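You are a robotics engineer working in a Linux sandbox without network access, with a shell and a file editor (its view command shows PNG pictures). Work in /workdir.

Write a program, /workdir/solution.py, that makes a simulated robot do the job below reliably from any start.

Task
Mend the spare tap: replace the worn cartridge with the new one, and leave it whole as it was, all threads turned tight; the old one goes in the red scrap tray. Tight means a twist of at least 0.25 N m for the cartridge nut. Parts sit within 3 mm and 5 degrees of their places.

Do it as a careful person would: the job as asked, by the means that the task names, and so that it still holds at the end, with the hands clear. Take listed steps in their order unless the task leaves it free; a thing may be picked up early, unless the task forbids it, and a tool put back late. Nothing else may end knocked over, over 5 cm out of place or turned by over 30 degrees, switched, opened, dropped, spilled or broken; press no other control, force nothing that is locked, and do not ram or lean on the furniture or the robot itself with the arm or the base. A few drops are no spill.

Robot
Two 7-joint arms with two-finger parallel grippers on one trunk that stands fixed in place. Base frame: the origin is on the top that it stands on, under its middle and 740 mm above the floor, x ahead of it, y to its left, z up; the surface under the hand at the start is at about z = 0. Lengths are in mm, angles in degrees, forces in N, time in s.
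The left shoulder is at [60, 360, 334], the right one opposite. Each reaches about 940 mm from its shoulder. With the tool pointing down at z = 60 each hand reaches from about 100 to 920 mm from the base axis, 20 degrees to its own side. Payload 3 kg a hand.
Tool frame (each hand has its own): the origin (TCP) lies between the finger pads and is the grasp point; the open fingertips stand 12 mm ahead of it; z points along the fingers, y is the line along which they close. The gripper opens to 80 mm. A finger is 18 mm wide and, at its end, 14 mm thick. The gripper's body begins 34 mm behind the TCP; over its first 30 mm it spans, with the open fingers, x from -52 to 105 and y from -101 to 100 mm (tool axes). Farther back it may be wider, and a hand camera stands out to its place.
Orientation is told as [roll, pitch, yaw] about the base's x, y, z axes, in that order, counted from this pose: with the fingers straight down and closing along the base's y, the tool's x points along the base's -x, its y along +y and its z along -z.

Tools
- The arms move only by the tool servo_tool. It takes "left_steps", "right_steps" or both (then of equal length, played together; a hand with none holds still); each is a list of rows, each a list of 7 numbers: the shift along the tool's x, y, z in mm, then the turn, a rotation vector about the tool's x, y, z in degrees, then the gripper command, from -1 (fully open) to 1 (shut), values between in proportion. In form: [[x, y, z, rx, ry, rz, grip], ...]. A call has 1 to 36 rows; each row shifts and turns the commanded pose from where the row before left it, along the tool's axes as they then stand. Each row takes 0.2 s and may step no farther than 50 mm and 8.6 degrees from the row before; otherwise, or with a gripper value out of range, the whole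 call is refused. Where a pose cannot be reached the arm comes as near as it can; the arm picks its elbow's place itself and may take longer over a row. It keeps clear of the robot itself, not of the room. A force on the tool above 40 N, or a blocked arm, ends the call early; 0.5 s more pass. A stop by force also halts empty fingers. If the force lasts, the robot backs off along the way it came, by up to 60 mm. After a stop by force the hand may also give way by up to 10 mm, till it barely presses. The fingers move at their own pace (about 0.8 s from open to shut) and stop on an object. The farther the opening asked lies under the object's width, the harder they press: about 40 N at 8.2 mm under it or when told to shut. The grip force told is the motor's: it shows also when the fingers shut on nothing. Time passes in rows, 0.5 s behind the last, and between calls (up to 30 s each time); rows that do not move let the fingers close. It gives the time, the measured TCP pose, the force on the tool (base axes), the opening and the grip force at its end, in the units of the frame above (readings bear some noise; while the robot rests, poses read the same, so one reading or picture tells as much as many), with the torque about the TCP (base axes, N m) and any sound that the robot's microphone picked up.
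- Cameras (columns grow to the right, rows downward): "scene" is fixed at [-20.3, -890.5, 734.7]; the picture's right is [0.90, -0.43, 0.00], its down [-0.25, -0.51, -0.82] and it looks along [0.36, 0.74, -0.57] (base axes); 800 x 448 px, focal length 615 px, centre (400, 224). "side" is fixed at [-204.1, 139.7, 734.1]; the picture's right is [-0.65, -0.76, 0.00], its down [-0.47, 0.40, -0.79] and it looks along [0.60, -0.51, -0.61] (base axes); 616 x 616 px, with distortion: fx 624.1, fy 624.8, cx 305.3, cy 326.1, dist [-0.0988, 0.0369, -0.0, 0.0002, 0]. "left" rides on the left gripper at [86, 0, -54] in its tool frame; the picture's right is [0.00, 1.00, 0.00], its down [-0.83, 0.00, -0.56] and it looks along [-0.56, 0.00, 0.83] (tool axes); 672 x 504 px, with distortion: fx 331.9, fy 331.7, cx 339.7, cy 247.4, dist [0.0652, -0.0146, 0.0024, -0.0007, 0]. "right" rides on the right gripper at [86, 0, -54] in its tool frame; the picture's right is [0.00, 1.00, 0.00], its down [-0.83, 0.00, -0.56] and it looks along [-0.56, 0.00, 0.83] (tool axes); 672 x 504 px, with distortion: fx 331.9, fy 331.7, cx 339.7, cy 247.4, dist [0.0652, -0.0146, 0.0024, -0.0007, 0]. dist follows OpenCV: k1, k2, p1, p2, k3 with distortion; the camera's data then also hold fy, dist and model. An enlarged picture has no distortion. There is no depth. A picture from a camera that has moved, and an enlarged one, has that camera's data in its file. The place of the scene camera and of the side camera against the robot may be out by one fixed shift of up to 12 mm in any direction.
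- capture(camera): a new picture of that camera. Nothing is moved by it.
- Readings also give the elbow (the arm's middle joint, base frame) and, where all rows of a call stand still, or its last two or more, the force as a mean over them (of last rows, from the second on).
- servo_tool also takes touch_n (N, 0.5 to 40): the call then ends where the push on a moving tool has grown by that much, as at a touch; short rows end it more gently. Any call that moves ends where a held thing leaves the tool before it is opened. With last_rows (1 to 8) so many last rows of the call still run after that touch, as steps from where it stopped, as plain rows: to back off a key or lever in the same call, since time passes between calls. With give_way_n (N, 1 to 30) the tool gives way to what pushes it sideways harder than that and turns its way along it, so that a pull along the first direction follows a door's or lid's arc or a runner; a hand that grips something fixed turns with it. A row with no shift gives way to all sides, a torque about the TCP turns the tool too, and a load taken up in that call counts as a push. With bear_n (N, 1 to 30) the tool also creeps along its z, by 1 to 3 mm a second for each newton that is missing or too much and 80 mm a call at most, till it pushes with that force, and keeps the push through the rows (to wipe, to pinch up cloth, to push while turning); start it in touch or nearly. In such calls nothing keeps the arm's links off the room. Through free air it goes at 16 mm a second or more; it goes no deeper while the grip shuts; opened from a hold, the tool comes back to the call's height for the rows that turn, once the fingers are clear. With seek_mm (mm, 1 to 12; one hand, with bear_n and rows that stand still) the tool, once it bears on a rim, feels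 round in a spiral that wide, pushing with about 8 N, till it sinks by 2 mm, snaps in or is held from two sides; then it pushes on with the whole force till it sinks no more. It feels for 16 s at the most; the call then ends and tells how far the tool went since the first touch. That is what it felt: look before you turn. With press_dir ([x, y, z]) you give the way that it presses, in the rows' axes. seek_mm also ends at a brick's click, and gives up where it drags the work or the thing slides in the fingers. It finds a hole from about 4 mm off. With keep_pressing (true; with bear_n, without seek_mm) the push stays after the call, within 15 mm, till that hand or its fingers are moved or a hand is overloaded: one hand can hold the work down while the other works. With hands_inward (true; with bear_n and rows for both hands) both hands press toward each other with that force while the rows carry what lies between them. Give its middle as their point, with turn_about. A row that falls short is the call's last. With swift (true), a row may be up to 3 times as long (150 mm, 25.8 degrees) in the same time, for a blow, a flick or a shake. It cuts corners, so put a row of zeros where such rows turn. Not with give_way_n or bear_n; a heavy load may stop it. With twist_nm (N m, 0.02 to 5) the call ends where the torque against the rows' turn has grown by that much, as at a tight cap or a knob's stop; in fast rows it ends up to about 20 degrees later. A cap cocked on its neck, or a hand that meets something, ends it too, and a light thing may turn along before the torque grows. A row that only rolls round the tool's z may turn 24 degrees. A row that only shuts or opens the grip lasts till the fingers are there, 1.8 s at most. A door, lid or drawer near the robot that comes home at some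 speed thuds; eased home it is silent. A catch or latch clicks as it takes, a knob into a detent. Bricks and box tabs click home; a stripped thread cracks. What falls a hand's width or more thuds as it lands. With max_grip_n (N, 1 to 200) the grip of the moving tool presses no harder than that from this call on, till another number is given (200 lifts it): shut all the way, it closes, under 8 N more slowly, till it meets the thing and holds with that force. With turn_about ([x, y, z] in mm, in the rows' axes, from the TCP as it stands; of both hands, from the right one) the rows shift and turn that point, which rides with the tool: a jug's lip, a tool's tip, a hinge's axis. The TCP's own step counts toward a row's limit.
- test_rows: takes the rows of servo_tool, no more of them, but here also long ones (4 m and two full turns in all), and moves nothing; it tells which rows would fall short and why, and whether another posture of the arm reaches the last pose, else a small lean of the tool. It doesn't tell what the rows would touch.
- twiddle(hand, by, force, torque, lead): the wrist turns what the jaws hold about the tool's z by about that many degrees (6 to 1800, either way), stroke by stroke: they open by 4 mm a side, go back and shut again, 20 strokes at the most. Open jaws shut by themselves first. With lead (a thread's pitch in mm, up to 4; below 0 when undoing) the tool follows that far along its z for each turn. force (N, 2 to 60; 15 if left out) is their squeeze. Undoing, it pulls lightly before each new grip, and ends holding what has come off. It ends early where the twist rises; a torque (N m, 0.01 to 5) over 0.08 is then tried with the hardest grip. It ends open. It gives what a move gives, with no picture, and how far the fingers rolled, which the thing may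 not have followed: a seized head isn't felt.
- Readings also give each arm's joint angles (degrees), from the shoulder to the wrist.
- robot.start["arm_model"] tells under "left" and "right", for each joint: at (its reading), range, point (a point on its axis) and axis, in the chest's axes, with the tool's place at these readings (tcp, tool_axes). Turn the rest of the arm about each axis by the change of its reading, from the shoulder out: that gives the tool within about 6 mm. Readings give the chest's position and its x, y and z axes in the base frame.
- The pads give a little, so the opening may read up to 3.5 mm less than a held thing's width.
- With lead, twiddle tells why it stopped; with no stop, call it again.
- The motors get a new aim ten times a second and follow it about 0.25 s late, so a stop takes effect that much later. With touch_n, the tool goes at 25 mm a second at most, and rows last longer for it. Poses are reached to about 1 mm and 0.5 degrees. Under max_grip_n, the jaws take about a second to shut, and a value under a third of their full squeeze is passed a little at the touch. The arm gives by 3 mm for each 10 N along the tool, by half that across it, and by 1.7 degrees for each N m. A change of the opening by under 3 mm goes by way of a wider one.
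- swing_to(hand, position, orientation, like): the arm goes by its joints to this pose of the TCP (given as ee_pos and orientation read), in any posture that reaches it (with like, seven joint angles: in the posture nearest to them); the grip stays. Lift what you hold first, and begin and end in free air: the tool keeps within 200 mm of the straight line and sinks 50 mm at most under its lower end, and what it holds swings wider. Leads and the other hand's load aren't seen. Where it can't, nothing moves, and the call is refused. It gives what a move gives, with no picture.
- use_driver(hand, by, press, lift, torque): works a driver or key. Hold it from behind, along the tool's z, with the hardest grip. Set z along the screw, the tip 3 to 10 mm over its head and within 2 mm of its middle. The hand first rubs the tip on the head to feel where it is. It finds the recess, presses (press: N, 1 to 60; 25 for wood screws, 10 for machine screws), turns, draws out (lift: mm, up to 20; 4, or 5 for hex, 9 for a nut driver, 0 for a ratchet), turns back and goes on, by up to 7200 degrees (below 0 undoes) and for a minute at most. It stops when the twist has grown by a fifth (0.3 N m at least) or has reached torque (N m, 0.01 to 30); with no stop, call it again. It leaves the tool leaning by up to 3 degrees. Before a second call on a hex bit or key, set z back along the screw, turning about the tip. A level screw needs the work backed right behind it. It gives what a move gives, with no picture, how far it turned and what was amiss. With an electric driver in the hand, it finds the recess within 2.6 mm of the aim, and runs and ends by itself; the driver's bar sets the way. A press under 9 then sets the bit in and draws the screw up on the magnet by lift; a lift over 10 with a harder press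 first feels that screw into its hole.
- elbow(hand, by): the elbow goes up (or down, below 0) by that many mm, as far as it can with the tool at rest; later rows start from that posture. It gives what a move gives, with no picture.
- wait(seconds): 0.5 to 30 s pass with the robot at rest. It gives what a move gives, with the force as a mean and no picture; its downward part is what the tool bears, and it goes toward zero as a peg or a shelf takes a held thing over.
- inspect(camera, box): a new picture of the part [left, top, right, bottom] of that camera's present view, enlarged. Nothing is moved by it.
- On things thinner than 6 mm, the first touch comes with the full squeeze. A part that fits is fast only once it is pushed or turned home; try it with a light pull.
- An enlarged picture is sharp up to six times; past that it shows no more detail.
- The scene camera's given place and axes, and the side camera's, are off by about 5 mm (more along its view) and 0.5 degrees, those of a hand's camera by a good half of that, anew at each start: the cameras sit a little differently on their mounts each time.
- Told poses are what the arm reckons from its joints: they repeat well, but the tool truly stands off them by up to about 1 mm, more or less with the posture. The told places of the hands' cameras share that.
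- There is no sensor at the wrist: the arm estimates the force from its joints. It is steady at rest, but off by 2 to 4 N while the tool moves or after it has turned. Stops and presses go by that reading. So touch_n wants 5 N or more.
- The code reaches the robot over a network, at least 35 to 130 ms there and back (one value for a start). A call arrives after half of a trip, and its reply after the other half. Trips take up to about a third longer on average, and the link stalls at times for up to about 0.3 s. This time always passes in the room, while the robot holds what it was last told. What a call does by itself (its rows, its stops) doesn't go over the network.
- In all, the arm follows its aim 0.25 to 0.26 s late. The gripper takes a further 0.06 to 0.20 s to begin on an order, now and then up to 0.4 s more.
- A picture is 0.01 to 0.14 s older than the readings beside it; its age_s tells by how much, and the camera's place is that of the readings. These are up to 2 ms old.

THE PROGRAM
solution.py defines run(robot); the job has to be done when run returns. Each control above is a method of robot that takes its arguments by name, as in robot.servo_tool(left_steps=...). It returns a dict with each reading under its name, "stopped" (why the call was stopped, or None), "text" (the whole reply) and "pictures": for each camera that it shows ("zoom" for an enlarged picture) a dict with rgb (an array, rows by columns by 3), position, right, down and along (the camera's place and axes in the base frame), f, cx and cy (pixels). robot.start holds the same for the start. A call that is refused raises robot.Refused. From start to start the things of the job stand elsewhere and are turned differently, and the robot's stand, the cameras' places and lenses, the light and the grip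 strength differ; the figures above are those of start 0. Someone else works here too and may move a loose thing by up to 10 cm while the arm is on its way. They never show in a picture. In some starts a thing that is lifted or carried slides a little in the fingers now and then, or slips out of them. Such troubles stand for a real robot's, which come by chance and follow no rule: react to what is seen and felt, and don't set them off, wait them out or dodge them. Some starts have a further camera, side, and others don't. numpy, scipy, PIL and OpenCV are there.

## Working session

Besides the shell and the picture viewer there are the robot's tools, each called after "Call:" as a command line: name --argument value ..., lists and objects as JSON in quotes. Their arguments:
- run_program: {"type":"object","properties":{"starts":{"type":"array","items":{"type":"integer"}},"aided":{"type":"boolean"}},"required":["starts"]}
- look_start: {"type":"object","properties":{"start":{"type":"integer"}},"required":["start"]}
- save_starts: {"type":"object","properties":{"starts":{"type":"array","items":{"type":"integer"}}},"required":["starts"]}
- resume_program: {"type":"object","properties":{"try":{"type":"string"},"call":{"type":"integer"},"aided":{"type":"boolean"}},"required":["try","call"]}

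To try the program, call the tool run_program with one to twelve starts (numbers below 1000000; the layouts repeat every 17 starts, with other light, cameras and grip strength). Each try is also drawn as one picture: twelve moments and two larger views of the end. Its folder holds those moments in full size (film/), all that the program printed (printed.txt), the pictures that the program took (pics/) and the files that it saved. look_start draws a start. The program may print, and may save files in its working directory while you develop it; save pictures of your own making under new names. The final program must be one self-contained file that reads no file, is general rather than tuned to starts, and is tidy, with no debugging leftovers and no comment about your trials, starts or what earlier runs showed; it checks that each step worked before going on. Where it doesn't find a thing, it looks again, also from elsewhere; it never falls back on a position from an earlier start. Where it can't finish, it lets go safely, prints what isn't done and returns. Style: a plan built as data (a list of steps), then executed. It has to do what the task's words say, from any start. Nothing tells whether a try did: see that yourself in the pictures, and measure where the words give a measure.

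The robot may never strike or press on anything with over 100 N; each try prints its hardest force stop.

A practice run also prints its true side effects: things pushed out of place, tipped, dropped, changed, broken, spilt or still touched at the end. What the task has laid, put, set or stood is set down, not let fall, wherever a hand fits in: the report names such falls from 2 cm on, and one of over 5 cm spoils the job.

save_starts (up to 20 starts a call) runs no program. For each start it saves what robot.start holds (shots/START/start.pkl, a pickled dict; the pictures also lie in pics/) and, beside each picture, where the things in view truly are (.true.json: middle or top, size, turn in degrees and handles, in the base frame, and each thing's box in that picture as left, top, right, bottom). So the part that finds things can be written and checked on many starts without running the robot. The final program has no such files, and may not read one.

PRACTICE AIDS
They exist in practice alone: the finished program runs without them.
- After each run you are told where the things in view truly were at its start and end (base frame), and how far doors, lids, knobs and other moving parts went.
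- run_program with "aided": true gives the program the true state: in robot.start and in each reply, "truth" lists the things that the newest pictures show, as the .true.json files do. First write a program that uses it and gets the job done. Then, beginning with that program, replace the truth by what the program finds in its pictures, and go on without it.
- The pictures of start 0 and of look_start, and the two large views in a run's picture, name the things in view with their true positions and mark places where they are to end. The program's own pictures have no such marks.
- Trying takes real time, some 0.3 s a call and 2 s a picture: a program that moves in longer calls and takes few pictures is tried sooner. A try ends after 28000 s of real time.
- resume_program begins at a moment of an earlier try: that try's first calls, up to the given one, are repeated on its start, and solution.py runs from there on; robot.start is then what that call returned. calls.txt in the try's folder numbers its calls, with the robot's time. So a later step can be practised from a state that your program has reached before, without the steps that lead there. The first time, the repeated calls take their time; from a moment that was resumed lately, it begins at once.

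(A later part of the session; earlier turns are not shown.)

Call:
run_program --starts '[119,120,121,122,123,124,125,126,127,128,129,130]'

```text
start 119: the program ran to its end; ended at 796 s after 490 calls; force stops 0; side effects: none; picture: runs/037_start119/film.png
truly, at the start (base frame, mm): new cartridge middle [341.0, -270.0, 33.0], turned -85.0 degrees; tap dome middle [235.0, -300.0, 84.0], turned -90.0 degrees; spare tap lever middle [263.0, -300.0, 121.0], turned -90.0 degrees; red scrap tray top [340.0, -156.0, 4.0], turned 88.0 degrees; pink baby bottle middle [390.0, -651.0, 53.0], turned -105.0 degrees; leaflet middle [562.0, -322.0, 133.0], turned -91.0 degrees; blue baby bottle middle [300.0, -651.0, 53.0], turned -80.0 degrees; teal baby t-shirt middle [439.0, 48.0, 25.0], its own corners (two of the hem, then the upper outer ends) [[490.0, 108.0, 6.0], [484.0, 83.0, 5.0], [523.0, 30.0, 9.0], [423.0, 86.0, 10.0]], the middle of its top edge [391.0, 42.0, 9.0], 29% lying open; scrap tray middle [340.0, -156.0, 13.0], turned -92.0 degrees; laundry tray middle [355.0, 45.0, 18.0], turned -90.0 degrees
truly, at the end (base frame, mm): new cartridge middle [234.0, -300.0, 91.0], turned -89.0 degrees; tap dome middle [235.0, -300.0, 84.0], turned 154.0 degrees; spare tap lever middle [263.0, -300.0, 121.0], turned -89.0 degrees; worn cartridge middle [341.0, -155.0, 37.0], turned -90.0 degrees; red scrap tray top [340.0, -156.0, 4.0], turned 88.0 degrees; leaflet middle [562.0, -322.0, 133.0], turned -91.0 degrees; scrap tray middle [340.0, -156.0, 13.0], turned -92.0 degrees; teal baby t-shirt middle [439.0, 48.0, 25.0], its own corners (two of the hem, then the upper outer ends) [[490.0, 108.0, 6.0], [484.0, 83.0, 5.0], [523.0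, 30.0, 9.0], [423.0, 86.0, 10.0]], the middle of its top edge [391.0, 42.0, 9.0], 29% lying open; laundry tray middle [355.0, 45.0, 18.0], turned -90.0 degrees; orange baby t-shirt middle [265.0, 59.0, 23.0], its own corners (two of the hem, then the upper outer ends) [[268.0, 44.0, 9.0], [275.0, 62.0, 5.0], [207.0, 119.0, 5.0], [345.0, 64.0, 5.0]], the middle of its top edge [253.0, -41.0, 6.0], 29% lying open
turn the right arm out of the way
find the tap
measure where the tap stands
find the scrap tray and the new cartridge
find room to turn the nut
pull the lever off
pull the dome off
unscrew the cartridge nut
put the worn cartridge in the scrap tray
put the new cartridge in
  new cartridge: stopped in row 9 (left hand): the held thing left the tool; the commanded pose is now the measured one
screw the cartridge nut tight
press the dome on
press the lever on
lift the hand clear and look the bench over
The tap is mended.

start 120: the program ran to its end; ended at 552 s after 340 calls; force stops 0; side effects: none; picture: runs/037_start120/film.png
truly, at the start (base frame, mm): new cartridge middle [255.0, -49.0, 33.0], turned -4.0 degrees; tap dome middle [235.0, -200.0, 84.0], turned -90.0 degrees; spare tap lever middle [263.0, -200.0, 121.0], turned -90.0 degrees; red scrap tray top [354.0, -112.0, 4.0], turned 164.0 degrees; blue baby bottle middle [300.0, -551.0, 53.0], turned -80.0 degrees; pink baby bottle middle [390.0, -551.0, 53.0], turned -105.0 degrees; leaflet middle [557.0, -234.0, 133.0], turned -91.0 degrees; yellow baby bottle middle [210.0, -551.0, 53.0], turned -70.0 degrees; bottle nipple middle [235.0, -651.0, 19.0], turned -90.0 degrees; scrap tray middle [354.0, -112.0, 13.0], turned -16.0 degrees
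truly, at the end (base frame, mm): new cartridge middle [233.0, -200.0, 91.0], turned -90.0 degrees; tap dome middle [235.0, -200.0, 84.0], turned 148.0 degrees; spare tap lever middle [263.0, -200.0, 121.0], turned -91.0 degrees; worn cartridge middle [353.0, -110.0, 37.0], turned -90.0 degrees; red scrap tray top [354.0, -112.0, 4.0], turned 164.0 degrees; leaflet middle [557.0, -234.0, 133.0], turned -91.0 degrees; scrap tray middle [354.0, -112.0, 13.0], turned -16.0 degrees
turn the right arm out of the way
find the tap
measure where the tap stands
find the scrap tray and the new cartridge
find room to turn the nut
pull the lever off
pull the dome off
unscrew the cartridge nut
put the worn cartridge in the scrap tray
put the new cartridge in
screw the cartridge nut tight
press the dome on
press the lever on
lift the hand clear and look the bench over
The tap is mended.

start 121: the program ran to its end; ended at 501 s after 315 calls; force stops 0; side effects: none; picture: runs/037_start121/film.png
truly, at the start (base frame, mm): new cartridge middle [390.0, -227.0, 33.0], turned 108.0 degrees; tap dome middle [285.0, -200.0, 84.0], turned -90.0 degrees; spare tap lever middle [313.0, -200.0, 121.0], turned -90.0 degrees; red scrap tray top [418.0, -59.0, 4.0], turned 108.0 degrees; leaflet middle [611.0, -219.0, 133.0], turned -93.0 degrees; blue baby bottle middle [350.0, -551.0, 53.0], turned -80.0 degrees; pink baby bottle middle [440.0, -551.0, 53.0], turned -105.0 degrees; yellow baby bottle middle [260.0, -551.0, 53.0], turned -70.0 degrees; scrap tray middle [418.0, -59.0, 13.0], turned -72.0 degrees; bottle nipple middle [285.0, -651.0, 19.0], turned -90.0 degrees; teal baby t-shirt middle [489.0, 148.0, 25.0], its own corners (two of the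 hem, then the upper outer ends) [[540.0, 208.0, 6.0], [534.0, 183.0, 5.0], [573.0, 130.0, 9.0], [473.0, 186.0, 10.0]], the middle of its top edge [441.0, 142.0, 9.0], 29% lying open; bottle nipple middle [285.0, -726.0, 19.0], turned -90.0 degrees; laundry tray middle [405.0, 145.0, 18.0], turned -90.0 degrees; bottle holder middle [400.0, -786.0, 18.0], turned -90.0 degrees
truly, at the end (base frame, mm): new cartridge middle [284.0, -200.0, 91.0], turned -90.0 degrees; tap dome middle [285.0, -200.0, 84.0], turned -174.0 degrees; spare tap lever middle [313.0, -200.0, 121.0], turned -91.0 degrees; worn cartridge middle [419.0, -59.0, 37.0], turned -90.0 degrees; red scrap tray top [418.0, -59.0, 4.0], turned 108.0 degrees; leaflet middle [611.0, -219.0, 133.0], turned -93.0 degrees; scrap tray middle [418.0, -59.0, 13.0], turned -72.0 degrees; teal baby t-shirt middle [489.0, 148.0, 25.0], its own corners (two of the hem, then the upper outer ends) [[540.0, 208.0, 6.0], [534.0, 183.0, 5.0], [573.0, 130.0, 9.0], [473.0, 186.0, 10.0]], the middle of its top edge [441.0, 142.0, 9.0], 29% lying open; laundry tray middle [405.0, 145.0, 18.0], turned -90.0 degrees; orange baby t-shirt middle [315.0, 159.0, 23.0], its own corners (two of the hem, then the upper outer ends) [[318.0, 144.0, 9.0], [325.0, 162.0, 5.0], [257.0, 219.0, 5.0], [395.0, 164.0, 5.0]], the middle of its top edge [303.0, 59.0, 6.0], 29% lying open
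turn the right arm out of the way
find the tap
measure where the tap stands
find the scrap tray and the new cartridge
find room to turn the nut
pull the lever off
pull the dome off
unscrew the cartridge nut
put the worn cartridge in the scrap tray
put the new cartridge in
screw the cartridge nut tight
press the dome on
press the lever on
lift the hand clear and look the bench over
The tap is mended.

start 122: the program ran to its end; ended at 537 s after 331 calls; force stops 0; side effects: none; picture: runs/037_start122/film.png
truly, at the start (base frame, mm): new cartridge middle [305.0, -112.0, 33.0], turned -67.0 degrees; tap dome middle [285.0, -250.0, 84.0], turned -90.0 degrees; spare tap lever middle [313.0, -250.0, 121.0], turned -90.0 degrees; red scrap tray top [403.0, -178.0, 4.0], turned 95.0 degrees; teal baby t-shirt middle [489.0, 98.0, 25.0], its own corners (two of the hem, then the upper outer ends) [[540.0, 158.0, 6.0], [534.0, 133.0, 5.0], [573.0, 80.0, 9.0], [473.0, 136.0, 10.0]], the middle of its top edge [441.0, 92.0, 9.0], 29% lying open; leaflet middle [592.0, -256.0, 133.0], turned -88.0 degrees; blue baby bottle middle [350.0, -601.0, 53.0], turned -80.0 degrees; pink baby bottle middle [440.0, -601.0, 53.0], turned -105.0 degrees; yellow baby bottle middle [260.0, -601.0, 53.0], turned -70.0 degrees; laundry tray middle [405.0, 95.0, 18.0], turned -90.0 degrees; scrap tray middle [403.0, -178.0, 13.0], turned -85.0 degrees; orange baby t-shirt middle [315.0, 109.0, 23.0], its own corners (two of the hem, then the upper outer ends) [[318.0, 94.0, 9.0], [325.0, 112.0, 5.0], [257.0, 169.0, 5.0], [395.0, 114.0, 5.0]], the middle of its top edge [303.0, 9.0, 6.0], 29% lying open
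truly, at the end (base frame, mm): new cartridge middle [284.0, -250.0, 91.0], turned -90.0 degrees; tap dome middle [285.0, -250.0, 84.0], turned 176.0 degrees; spare tap lever middle [313.0, -250.0, 121.0], turned -89.0 degrees; worn cartridge middle [405.0, -178.0, 37.0], turned -90.0 degrees; red scrap tray top [403.0, -178.0, 4.0], turned 95.0 degrees; leaflet middle [592.0, -256.0, 133.0], turned -88.0 degrees; scrap tray middle [403.0, -178.0, 13.0], turned -85.0 degrees; teal baby t-shirt middle [489.0, 98.0, 25.0], its own corners (two of the hem, then the upper outer ends) [[540.0, 158.0, 6.0], [534.0, 133.0, 5.0], [573.0, 80.0, 9.0], [473.0, 136.0, 10.0]], the middle of its top edge [441.0, 92.0, 9.0], 29% lying open
turn the right arm out of the way
find the tap
measure where the tap stands
find the scrap tray and the new cartridge
find room to turn the nut
pull the lever off
pull the dome off
unscrew the cartridge nut
put the worn cartridge in the scrap tray
put the new cartridge in
screw the cartridge nut tight
press the dome on
press the lever on
  lever: the fingers did not shut on it
lift the hand clear and look the bench over
The tap is mended.

start 123: the program ran to its end; ended at 489 s after 304 calls; force stops 0; side effects: none; picture: runs/037_start123/film.png
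truly, at the start (base frame, mm): new cartridge middle [308.0, -289.0, 33.0], turned -57.0 degrees; tap dome middle [235.0, -200.0, 84.0], turned -90.0 degrees; spare tap lever middle [263.0, -200.0, 121.0], turned -90.0 degrees; red scrap tray top [294.0, -78.0, 4.0], turned -171.0 degrees; pink baby bottle middle [390.0, -551.0, 53.0], turned -105.0 degrees; blue baby bottle middle [300.0, -551.0, 53.0], turned -80.0 degrees; yellow baby bottle middle [210.0, -551.0, 53.0], turned -70.0 degrees; leaflet middle [487.0, -217.0, 133.0], turned -93.0 degrees; leaflet middle [574.0, -786.0, 133.0], turned -90.0 degrees; bottle nipple middle [235.0, -726.0, 19.0], turned -90.0 degrees; bottle holder middle [350.0, -786.0, 18.0], turned -90.0 degrees; teal baby t-shirt middle [439.0, 148.0, 25.0], its own corners (two of the hem, then the upper outer ends) [[490.0, 208.0, 6.0], [484.0, 183.0, 5.0], [523.0, 130.0, 9.0], [423.0, 186.0, 10.0]], the middle of its top edge [391.0, 142.0, 9.0], 29% lying open
truly, at the end (base frame, mm): new cartridge middle [233.0, -200.0, 91.0], turned -89.0 degrees; tap dome middle [235.0, -200.0, 84.0], turned 163.0 degrees; spare tap lever middle [263.0, -200.0, 121.0], turned -91.0 degrees; worn cartridge middle [294.0, -77.0, 37.0], turned -90.0 degrees; red scrap tray top [294.0, -78.0, 4.0], turned -171.0 degrees; leaflet middle [487.0, -217.0, 133.0], turned -93.0 degrees; scrap tray middle [294.0, -78.0, 13.0], turned 9.0 degrees; laundry tray middle [355.0, 145.0, 18.0], turned -90.0 degrees; teal baby t-shirt middle [439.0, 148.0, 25.0], its own corners (two of the hem, then the upper outer ends) [[490.0, 208.0, 6.0], [484.0, 183.0, 5.0], [523.0, 130.0, 9.0], [423.0, 186.0, 10.0]], the middle of its top edge [391.0, 142.0, 9.0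], 29% lying open; orange baby t-shirt middle [265.0, 159.0, 23.0], its own corners (two of the hem, then the upper outer ends) [[268.0, 144.0, 9.0], [275.0, 162.0, 5.0], [207.0, 219.0, 5.0], [345.0, 164.0, 5.0]], the middle of its top edge [253.0, 59.0, 6.0], 29% lying open
turn the right arm out of the way
find the tap
measure where the tap stands
find the scrap tray and the new cartridge
find room to turn the nut
pull the lever off
pull the dome off
unscrew the cartridge nut
put the worn cartridge in the scrap tray
put the new cartridge in
screw the cartridge nut tight
press the dome on
press the lever on
lift the hand clear and look the bench over
The tap is mended.

start 124: the program ran to its end; ended at 559 s after 338 calls; force stops 0; side effects: none; picture: runs/037_start124/film.png
truly, at the start (base frame, mm): new cartridge middle [161.0, -209.0, 33.0], turned 78.0 degrees; tap dome middle [285.0, -200.0, 84.0], turned -90.0 degrees; spare tap lever middle [313.0, -200.0, 121.0], turned -90.0 degrees; red scrap tray top [277.0, -62.0, 4.0], turned 52.0 degrees; blue baby bottle middle [350.0, -551.0, 53.0], turned -80.0 degrees; pink baby bottle middle [440.0, -551.0, 53.0], turned -105.0 degrees; yellow baby bottle middle [260.0, -551.0, 53.0], turned -70.0 degrees; bottle nipple middle [285.0, -651.0, 19.0], turned -90.0 degrees; leaflet middle [609.0, -220.0, 133.0], turned -91.0 degrees; pink bottle collar middle [190.0, -636.0, 10.0], turned -90.0 degrees; bottle nipple middle [285.0, -726.0, 19.0], turned -90.0 degrees; bottle holder middle [400.0, -786.0, 18.0], turned -90.0 degrees; teal baby t-shirt middle [489.0, 148.0, 25.0], its own corners (two of the hem, then the upper outer ends) [[540.0, 208.0, 6.0], [534.0, 183.0, 5.0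], [573.0, 130.0, 9.0], [473.0, 186.0, 10.0]], the middle of its top edge [441.0, 142.0, 9.0], 29% lying open; leaflet middle [624.0, -786.0, 133.0], turned -90.0 degrees
truly, at the end (base frame, mm): new cartridge middle [284.0, -201.0, 91.0], turned -90.0 degrees; tap dome middle [285.0, -200.0, 84.0], turned 126.0 degrees; spare tap lever middle [313.0, -201.0, 121.0], turned -92.0 degrees; worn cartridge middle [277.0, -59.0, 37.0], turned -90.0 degrees; red scrap tray top [277.0, -62.0, 4.0], turned 52.0 degrees; scrap tray middle [277.0, -62.0, 13.0], turned -128.0 degrees; leaflet middle [609.0, -220.0, 133.0], turned -91.0 degrees; orange baby t-shirt middle [315.0, 159.0, 23.0], its own corners (two of the hem, then the upper outer ends) [[318.0, 144.0, 9.0], [325.0, 162.0, 5.0], [257.0, 219.0, 5.0], [395.0, 164.0, 5.0]], the middle of its top edge [303.0, 59.0, 6.0], 29% lying open; laundry tray middle [405.0, 145.0, 18.0], turned -90.0 degrees
turn the right arm out of the way
find the tap
measure where the tap stands
find the scrap tray and the new cartridge
find room to turn the nut
pull the lever off
  lever: stopped in row 4 (left hand): the held thing left the tool; the commanded pose is now the measured one
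pull the dome off
unscrew the cartridge nut
put the worn cartridge in the scrap tray
put the new cartridge in
screw the cartridge nut tight
press the dome on
press the lever on
lift the hand clear and look the bench over
The tap is mended.

start 125: the program ran to its end; ended at 642 s after 408 calls; force stops 0; side effects: none; picture: runs/037_start125/film.png
truly, at the start (base frame, mm): new cartridge middle [148.0, -74.0, 33.0], turned -3.0 degrees; tap dome middle [285.0, -200.0, 84.0], turned -90.0 degrees; spare tap lever middle [313.0, -200.0, 121.0], turned -90.0 degrees; red scrap tray top [285.0, -61.0, 4.0], turned -68.0 degrees; leaflet middle [541.0, -223.0, 133.0], turned -86.0 degrees; teal baby t-shirt middle [489.0, 148.0, 25.0], its own corners (two of the hem, then the upper outer ends) [[540.0, 208.0, 6.0], [534.0, 183.0, 5.0], [573.0, 130.0, 9.0], [473.0, 186.0, 10.0]], the middle of its top edge [441.0, 142.0, 9.0], 29% lying open; yellow baby bottle middle [260.0, -551.0, 53.0], turned -70.0 degrees; blue baby bottle middle [350.0, -551.0, 53.0], turned -80.0 degrees; laundry tray middle [405.0, 145.0, 18.0], turned -90.0 degrees; pink baby bottle middle [440.0, -551.0, 53.0], turned -105.0 degrees; scrap tray middle [285.0, -61.0, 13.0], turned 112.0 degrees; orange baby t-shirt middle [315.0, 159.0, 23.0], its own corners (two of the hem, then the upper outer ends) [[318.0, 144.0, 9.0], [325.0, 162.0, 5.0], [257.0, 219.0, 5.0], [395.0, 164.0, 5.0]], the middle of its top edge [303.0, 59.0, 6.0], 29% lying open; bottle nipple middle [285.0, -651.0, 19.0], turned -90.0 degrees; pink bottle collar middle [190.0, -636.0, 10.0], turned -90.0 degrees
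truly, at the end (base frame, mm): new cartridge middle [284.0, -200.0, 91.0], turned -90.0 degrees; tap dome middle [285.0, -200.0, 84.0], turned 170.0 degrees; spare tap lever middle [313.0, -200.0, 121.0], turned -91.0 degrees; worn cartridge middle [284.0, -61.0, 37.0], turned -90.0 degrees; red scrap tray top [285.0, -61.0, 4.0], turned -68.0 degrees; scrap tray middle [285.0, -61.0, 13.0], turned 112.0 degrees; leaflet middle [541.0, -223.0, 133.0], turned -86.0 degrees; orange baby t-shirt middle [315.0, 159.0, 23.0], its own corners (two of the hem, then the upper outer ends) [[318.0, 144.0, 9.0], [325.0, 162.0, 5.0], [257.0, 219.0, 5.0], [395.0, 164.0, 5.0]], the middle of its top edge [303.0, 59.0, 6.0], 29% lying open; laundry tray middle [405.0, 145.0, 18.0], turned -90.0 degrees; teal baby t-shirt middle [489.0, 148.0, 25.0], its own corners (two of the hem, then the upper outer ends) [[540.0, 208.0, 6.0], [534.0, 183.0, 5.0], [573.0, 130.0, 9.0], [473.0, 186.0, 10.0]], the middle of its top edge [441.0, 142.0, 9.0], 29% lying open
turn the right arm out of the way
find the tap
measure where the tap stands
find the scrap tray and the new cartridge
find room to turn the nut
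pull the lever off
pull the dome off
unscrew the cartridge nut
put the worn cartridge in the scrap tray
put the new cartridge in
screw the cartridge nut tight
  cartridge nut: it is not where it was expected
  cartridge nut: stopped in row 4 (left hand): the held thing left the tool; the commanded pose is now the measured one
press the dome on
press the lever on
lift the hand clear and look the bench over
The tap is mended.

start 126: the program ran to its end; ended at 581 s after 355 calls; force stops 0; side effects: none; picture: runs/037_start126/film.png
truly, at the start (base frame, mm): new cartridge middle [123.0, -158.0, 33.0], turned -46.0 degrees; tap dome middle [285.0, -300.0, 84.0], turned -90.0 degrees; spare tap lever middle [313.0, -300.0, 121.0], turned -90.0 degrees; red scrap tray top [368.0, -181.0, 4.0], turned 35.0 degrees; pink baby bottle middle [440.0, -651.0, 53.0], turned -105.0 degrees; teal baby t-shirt middle [489.0, 48.0, 25.0], its own corners (two of the hem, then the upper outer ends) [[540.0, 108.0, 6.0], [534.0, 83.0, 5.0], [573.0, 30.0, 9.0], [473.0, 86.0, 10.0]], the middle of its top edge [441.0, 42.0, 9.0], 29% lying open; leaflet middle [609.0, -333.0, 133.0], turned -88.0 degrees; blue baby bottle middle [350.0, -651.0, 53.0], turned -80.0 degrees; laundry tray middle [405.0, 45.0, 18.0], turned -90.0 degrees; yellow baby bottle middle [260.0, -651.0, 53.0], turned -70.0 degrees; scrap tray middle [368.0, -181.0, 13.0], turned -145.0 degrees; orange baby t-shirt middle [315.0, 59.0, 23.0], its own corners (two of the hem, then the upper outer ends) [[318.0, 44.0, 9.0], [325.0, 62.0, 5.0], [257.0, 119.0, 5.0], [395.0, 64.0, 5.0]], the middle of its top edge [303.0, -41.0, 6.0], 29% lying open; bottle nipple middle [285.0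, -751.0, 19.0], turned -90.0 degrees
truly, at the end (base frame, mm): new cartridge middle [284.0, -300.0, 91.0], turned -90.0 degrees; tap dome middle [285.0, -300.0, 84.0], turned 150.0 degrees; spare tap lever middle [313.0, -300.0, 121.0], turned -90.0 degrees; worn cartridge middle [370.0, -182.0, 37.0], turned -90.0 degrees; red scrap tray top [368.0, -181.0, 4.0], turned 35.0 degrees; scrap tray middle [368.0, -181.0, 13.0], turned -145.0 degrees; leaflet middle [609.0, -333.0, 133.0], turned -88.0 degrees
turn the right arm out of the way
find the tap
measure where the tap stands
find the scrap tray and the new cartridge
find room to turn the nut
pull the lever off
pull the dome off
unscrew the cartridge nut
put the worn cartridge in the scrap tray
put the new cartridge in
screw the cartridge nut tight
press the dome on
press the lever on
  lever: it is not where it was expected
lift the hand clear and look the bench over
The tap is mended.

start 127: the program ran to its end; ended at 650 s after 398 calls; force stops 0; side effects: none; picture: runs/037_start127/film.png
truly, at the start (base frame, mm): new cartridge middle [223.0, -35.0, 33.0], turned 61.0 degrees; tap dome middle [285.0, -200.0, 84.0], turned -90.0 degrees; spare tap lever middle [313.0, -200.0, 121.0], turned -90.0 degrees; red scrap tray top [393.0, -86.0, 4.0], turned -62.0 degrees; leaflet middle [597.0, -230.0, 133.0], turned -92.0 degrees; scrap tray middle [393.0, -86.0, 13.0], turned 118.0 degrees; blue baby bottle middle [350.0, -551.0, 53.0], turned -80.0 degrees; teal baby t-shirt middle [489.0, 148.0, 25.0], its own corners (two of the hem, then the upper outer ends) [[540.0, 208.0, 6.0], [534.0, 183.0, 5.0], [573.0, 130.0, 9.0], [473.0, 186.0, 10.0]], the middle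 of its top edge [441.0, 142.0, 9.0], 29% lying open; pink baby bottle middle [440.0, -551.0, 53.0], turned -105.0 degrees; yellow baby bottle middle [260.0, -551.0, 53.0], turned -70.0 degrees; laundry tray middle [405.0, 145.0, 18.0], turned -90.0 degrees; orange baby t-shirt middle [315.0, 159.0, 23.0], its own corners (two of the hem, then the upper outer ends) [[318.0, 144.0, 9.0], [325.0, 162.0, 5.0], [257.0, 219.0, 5.0], [395.0, 164.0, 5.0]], the middle of its top edge [303.0, 59.0, 6.0], 29% lying open; bottle nipple middle [285.0, -651.0, 19.0], turned -90.0 degrees
truly, at the end (base frame, mm): new cartridge middle [284.0, -200.0, 91.0], turned -89.0 degrees; tap dome middle [285.0, -200.0, 84.0], turned -21.0 degrees; spare tap lever middle [313.0, -200.0, 121.0], turned -89.0 degrees; worn cartridge middle [394.0, -85.0, 37.0], turned -90.0 degrees; red scrap tray top [393.0, -86.0, 4.0], turned -62.0 degrees; leaflet middle [597.0, -230.0, 133.0], turned -92.0 degrees; scrap tray middle [393.0, -86.0, 13.0], turned 118.0 degrees; teal baby t-shirt middle [489.0, 148.0, 25.0], its own corners (two of the hem, then the upper outer ends) [[540.0, 208.0, 6.0], [534.0, 183.0, 5.0], [573.0, 130.0, 9.0], [473.0, 186.0, 10.0]], the middle of its top edge [441.0, 142.0, 9.0], 29% lying open; laundry tray middle [405.0, 145.0, 18.0], turned -90.0 degrees
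turn the right arm out of the way
find the tap
measure where the tap stands
find the scrap tray and the new cartridge
find room to turn the nut
pull the lever off
pull the dome off
  dome: stopped in row 1 (left hand): the held thing left the tool; the commanded pose is now the measured one
unscrew the cartridge nut
put the worn cartridge in the scrap tray
put the new cartridge in
screw the cartridge nut tight
press the dome on
  dome: it is not where it was expected
  dome: it is not where it was expected
press the lever on
lift the hand clear and look the bench over
The tap is mended.

start 128: the program ran to its end; ended at 530 s after 330 calls; force stops 0; side effects: none; picture: runs/037_start128/film.png
truly, at the start (base frame, mm): new cartridge middle [221.0, -102.0, 33.0], turned -133.0 degrees; tap dome middle [285.0, -200.0, 84.0], turned -90.0 degrees; spare tap lever middle [313.0, -200.0, 121.0], turned -90.0 degrees; red scrap tray top [373.0, -60.0, 4.0], turned 59.0 degrees; blue baby bottle middle [350.0, -551.0, 53.0], turned -80.0 degrees; pink baby bottle middle [440.0, -551.0, 53.0], turned -105.0 degrees; leaflet middle [594.0, -219.0, 133.0], turned -91.0 degrees; yellow baby bottle middle [260.0, -551.0, 53.0], turned -70.0 degrees; teal baby t-shirt middle [489.0, 148.0, 25.0], its own corners (two of the hem, then the upper outer ends) [[540.0, 208.0, 6.0], [534.0, 183.0, 5.0], [573.0, 130.0, 9.0], [473.0, 186.0, 10.0]], the middle of its top edge [441.0, 142.0, 9.0], 29% lying open; scrap tray middle [373.0, -60.0, 13.0], turned -121.0 degrees; bottle nipple middle [285.0, -651.0, 19.0], turned -90.0 degrees; laundry tray middle [405.0, 145.0, 18.0], turned -90.0 degrees
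truly, at the end (base frame, mm): new cartridge middle [284.0, -200.0, 91.0], turned -91.0 degrees; tap dome middle [285.0, -200.0, 84.0], turned 170.0 degrees; spare tap lever middle [313.0, -201.0, 121.0], turned -92.0 degrees; worn cartridge middle [374.0, -58.0, 37.0], turned -90.0 degrees; red scrap tray top [373.0, -60.0, 4.0], turned 59.0 degrees; leaflet middle [594.0, -219.0, 133.0], turned -91.0 degrees; scrap tray middle [373.0, -60.0, 13.0], turned -121.0 degrees; teal baby t-shirt middle [489.0, 148.0, 25.0], its own corners (two of the hem, then the upper outer ends) [[540.0, 208.0, 6.0], [534.0, 183.0, 5.0], [573.0, 130.0, 9.0], [473.0, 186.0, 10.0]], the middle of its top edge [441.0, 142.0, 9.0], 29% lying open; laundry tray middle [405.0, 145.0, 18.0], turned -90.0 degrees; orange baby t-shirt middle [315.0, 159.0, 23.0], its own corners (two of the hem, then the upper outer ends) [[318.0, 144.0, 9.0], [325.0, 162.0, 5.0], [257.0, 219.0, 5.0], [395.0, 164.0, 5.0]], the middle of its top edge [303.0, 59.0, 6.0], 29% lying open
turn the right arm out of the way
find the tap
measure where the tap stands
find the scrap tray and the new cartridge
find room to turn the nut
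pull the lever off
pull the dome off
unscrew the cartridge nut
put the worn cartridge in the scrap tray
put the new cartridge in
  new cartridge: it slipped out
screw the cartridge nut tight
press the dome on
press the lever on
lift the hand clear and look the bench over
The tap is mended.

start 129: the program ran to its end; ended at 608 s after 366 calls; force stops 0; side effects: none; picture: runs/037_start129/film.png
truly, at the start (base frame, mm): new cartridge middle [186.0, -153.0, 33.0], turned -166.0 degrees; tap dome middle [285.0, -300.0, 84.0], turned -90.0 degrees; spare tap lever middle [313.0, -300.0, 121.0], turned -90.0 degrees; red scrap tray top [350.0, -161.0, 4.0], turned 117.0 degrees; leaflet middle [599.0, -323.0, 133.0], turned -96.0 degrees; teal baby t-shirt middle [489.0, 48.0, 25.0], its own corners (two of the hem, then the upper outer ends) [[540.0, 108.0, 6.0], [534.0, 83.0, 5.0], [573.0, 30.0, 9.0], [473.0, 86.0, 10.0]], the middle of its top edge [441.0, 42.0, 9.0], 29% lying open; blue baby bottle middle [350.0, -651.0, 53.0], turned -80.0 degrees; yellow baby bottle middle [260.0, -651.0, 53.0], turned -70.0 degrees; pink baby bottle middle [440.0, -651.0, 53.0], turned -105.0 degrees; laundry tray middle [405.0, 45.0, 18.0], turned -90.0 degrees; orange baby t-shirt middle [315.0, 59.0, 23.0], its own corners (two of the hem, then the upper outer ends) [[318.0, 44.0, 9.0], [325.0, 62.0, 5.0], [257.0, 119.0, 5.0], [395.0, 64.0, 5.0]], the middle of its top edge [303.0, -41.0, 6.0], 29% lying open; scrap tray middle [350.0, -161.0, 13.0], turned -63.0 degrees
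truly, at the end (base frame, mm): new cartridge middle [284.0, -300.0, 91.0], turned -89.0 degrees; tap dome middle [285.0, -300.0, 84.0], turned 105.0 degrees; spare tap lever middle [313.0, -300.0, 121.0], turned -91.0 degrees; worn cartridge middle [350.0, -162.0, 37.0], turned -90.0 degrees; red scrap tray top [350.0, -161.0, 4.0], turned 117.0 degrees; scrap tray middle [350.0, -161.0, 13.0], turned -63.0 degrees; leaflet middle [599.0, -323.0, 133.0], turned -96.0 degrees; teal baby t-shirt middle [489.0, 48.0, 25.0], its own corners (two of the hem, then the upper outer ends) [[540.0, 108.0, 6.0], [534.0, 83.0, 5.0], [573.0, 30.0, 9.0], [473.0, 86.0, 10.0]], the middle of its top edge [441.0, 42.0, 9.0], 29% lying open; laundry tray middle [405.0, 45.0, 18.0], turned -90.0 degrees; orange baby t-shirt middle [315.0, 59.0, 23.0], its own corners (two of the hem, then the upper outer ends) [[318.0, 44.0, 9.0], [325.0, 62.0, 5.0], [257.0, 119.0, 5.0], [395.0, 64.0, 5.0]], the middle of its top edge [303.0, -41.0, 6.0], 29% lying open
turn the right arm out of the way
find the tap
measure where the tap stands
find the scrap tray and the new cartridge
find room to turn the nut
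pull the lever off
pull the dome off
unscrew the cartridge nut
put the worn cartridge in the scrap tray
put the new cartridge in
  new cartridge: the fingers did not shut on it
  new cartridge: the fingers met something on the way to it
screw the cartridge nut tight
press the dome on
press the lever on
lift the hand clear and look the bench over
The tap is mended.

start 130: the program ran to its end; ended at 562 s after 336 calls; force stops 0; side effects: none; picture: runs/037_start130/film.png
truly, at the start (base frame, mm): new cartridge middle [114.0, -159.0, 33.0], turned 123.0 degrees; tap dome middle [235.0, -200.0, 84.0], turned -90.0 degrees; spare tap lever middle [263.0, -200.0, 121.0], turned -90.0 degrees; red scrap tray top [277.0, -49.0, 4.0], turned 97.0 degrees; blue baby bottle middle [300.0, -551.0, 53.0], turned -80.0 degrees; yellow baby bottle middle [210.0, -551.0, 53.0], turned -70.0 degrees; leaflet middle [559.0, -229.0, 133.0], turned -89.0 degrees; pink baby bottle middle [390.0, -551.0, 53.0], turned -105.0 degrees; teal baby t-shirt middle [439.0, 148.0, 25.0], its own corners (two of the hem, then the upper outer ends) [[490.0, 208.0, 6.0], [484.0, 183.0, 5.0], [523.0, 129.0, 9.0], [423.0, 186.0, 10.0]], the middle of its top edge [391.0, 142.0, 9.0], 29% lying open
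truly, at the end (base frame, mm): new cartridge middle [234.0, -200.0, 91.0], turned -90.0 degrees; tap dome middle [235.0, -200.0, 84.0], turned 178.0 degrees; spare tap lever middle [262.0, -200.0, 121.0], turned -91.0 degrees; worn cartridge middle [277.0, -48.0, 37.0], turned -90.0 degrees; red scrap tray top [277.0, -49.0, 4.0], turned 97.0 degrees; scrap tray middle [277.0, -49.0, 13.0], turned -83.0 degrees; leaflet middle [559.0, -229.0, 133.0], turned -89.0 degrees; orange baby t-shirt middle [265.0, 158.0, 23.0], its own corners (two of the hem, then the upper outer ends) [[268.0, 143.0, 9.0], [275.0, 162.0, 5.0], [208.0, 219.0, 5.0], [345.0, 164.0, 5.0]], the middle of its top edge [253.0, 59.0, 6.0], 29% lying open; laundry tray middle [355.0, 145.0, 18.0], turned -90.0 degrees; teal baby t-shirt middle [439.0, 148.0, 25.0], its own corners (two of the hem, then the upper outer ends) [[490.0, 208.0, 6.0], [484.0, 183.0, 5.0], [523.0, 129.0, 9.0], [423.0, 186.0, 10.0]], the middle of its top edge [391.0, 142.0, 9.0], 29% lying open
turn the right arm out of the way
find the tap
measure where the tap stands
find the scrap tray and the new cartridge
find room to turn the nut
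pull the lever off
pull the dome off
unscrew the cartridge nut
put the worn cartridge in the scrap tray
put the new cartridge in
  new cartridge: stopped in row 7 (left hand): the held thing left the tool; the commanded pose is now the measured one
screw the cartridge nut tight
press the dome on
press the lever on
lift the hand clear and look the bench over
The tap is mended.
```

View /workdir/runs/037_start119/film.png

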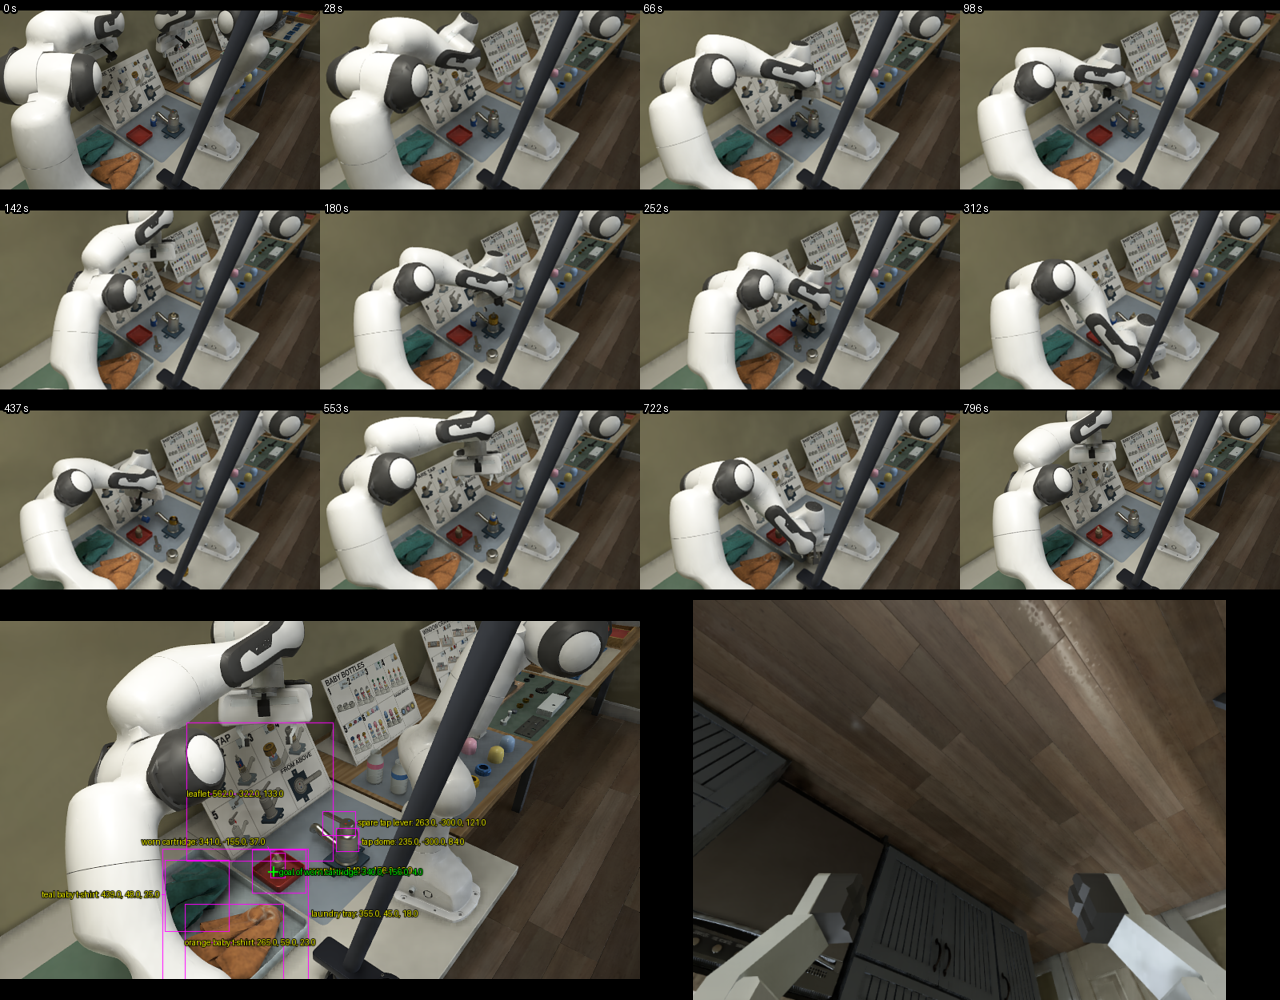

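View /workdir/runs/037_start129/film.png

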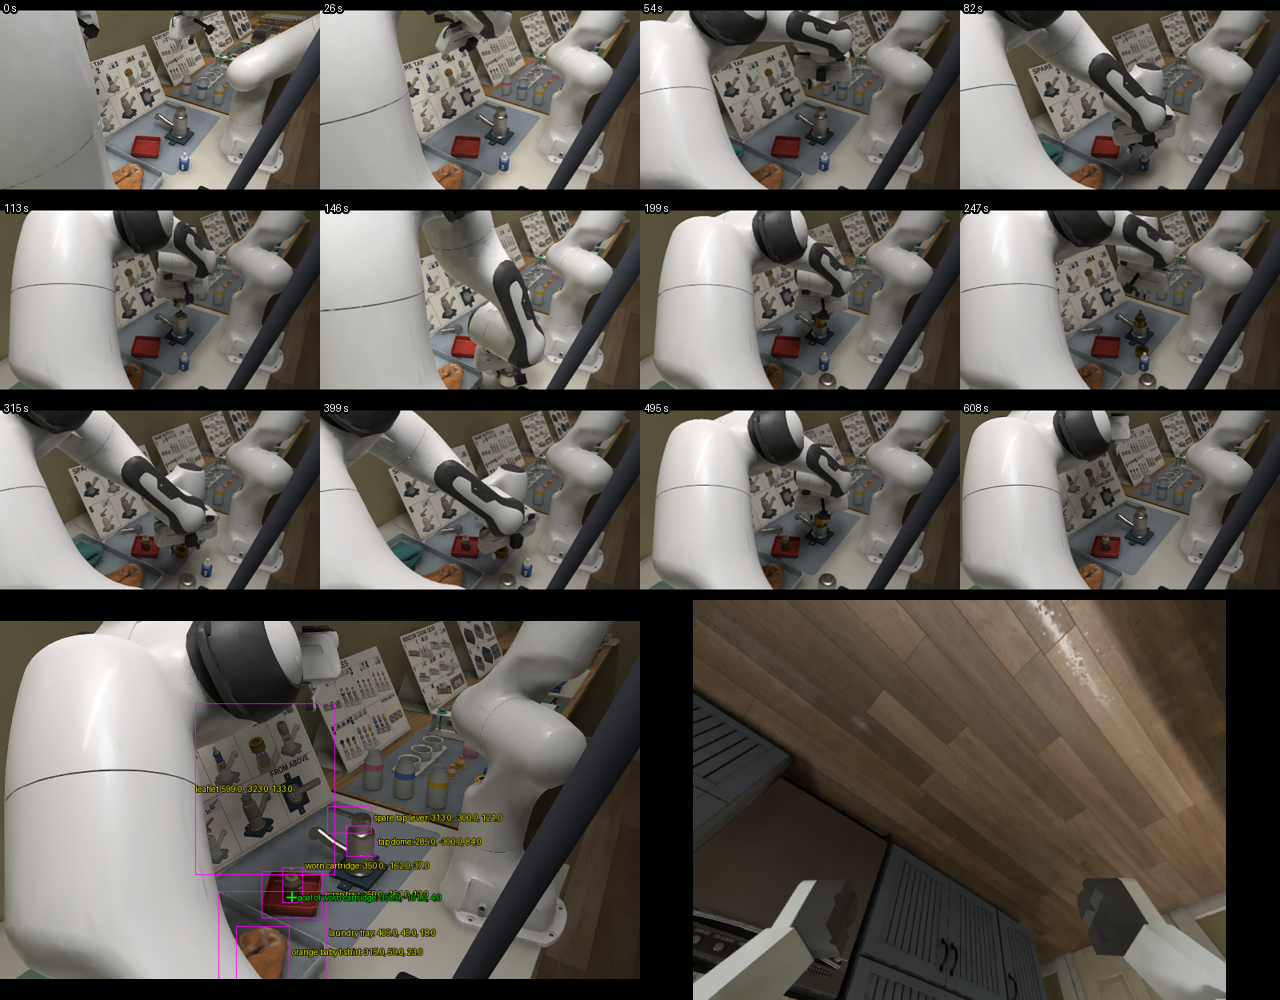

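```bash
cd /workdir && cp solution.py solution_final_037.py && ls runs/037_start129 && head -c 1500 runs/037_start129/calls.txt && echo ... && for s in $(seq 119 130); do echo "== $s: twist calls: $(grep -c twist_nm runs/037_start$s/calls.txt)"; done; grep twist_nm runs/037_start129/calls.txt | tail -5 | cut -c1-400
```

```text
calls.txt
film
film.png
pics
printed.txt
solution.py
1 0.1 s capture
2 4.3 s swing_to
3 6.4 s swing_to
4 7.1 s servo_tool
5 7.3 s test_rows
6 9.8 s servo_tool
7 9.9 s inspect
8 9.9 s test_rows
9 11.7 s servo_tool
10 11.7 s inspect
11 11.8 s test_rows
12 13.5 s servo_tool
13 13.6 s inspect
14 13.7 s test_rows
15 15.4 s servo_tool
16 15.5 s inspect
17 18.2 s test_rows
18 26.0 s servo_tool
19 27.4 s servo_tool
20 27.4 s inspect
21 27.4 s test_rows
22 29.2 s servo_tool
23 29.2 s inspect
24 29.3 s test_rows
25 31.1 s servo_tool
26 31.1 s inspect
27 31.2 s test_rows
28 32.9 s servo_tool
29 33.0 s inspect
30 34.9 s test_rows
31 41.5 s servo_tool
32 41.5 s inspect
33 41.6 s test_rows
34 45.1 s servo_tool
35 45.1 s inspect
36 45.2 s test_rows
37 48.6 s servo_tool
38 48.6 s inspect
39 48.7 s test_rows
40 52.0 s servo_tool
41 52.1 s inspect
42 52.2 s test_rows
43 54.3 s servo_tool
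44 54.4 s inspect
45 60.6 s test_rows
46 68.3 s servo_tool
47 71.7 s servo_tool
48 71.7 s inspect
49 71.8 s test_rows
50 77.0 s servo_tool
51 77.0 s inspect
52 77.1 s test_rows
53 82.2 s servo_tool
54 82.3 s inspect
55 91.7 s test_rows
56 91.8 s test_rows
57 99.5 s servo_tool
58 100.8 s servo_tool
59 100.9 s inspect
60 102.0 s test_rows
61 104.6 s servo_tool
62 104.6 s inspect
63 106.4 s servo_tool
64 107.4 s servo_tool
65 110.5 s servo_tool
66 111.7 s servo_tool
67 113.0 s servo_tool
68 113.3 s test_rows
69 116.8 s servo_tool
70 116.9 s inspect
71 119.1 s servo_tool
72 120.6 s servo_tool
73 121.8 s servo_tool
74 123.3 s servo_tool
75 124.5 s servo_tool
76 124.7...
== 119: twist calls: 0
== 120: twist calls: 0
== 121: twist calls: 0
== 122: twist calls: 0
== 123: twist calls: 0
== 124: twist calls: 0
== 125: twist calls: 0
== 126: twist calls: 0
== 127: twist calls: 0
== 128: twist calls: 0
== 129: twist calls: 0
== 130: twist calls: 0
```

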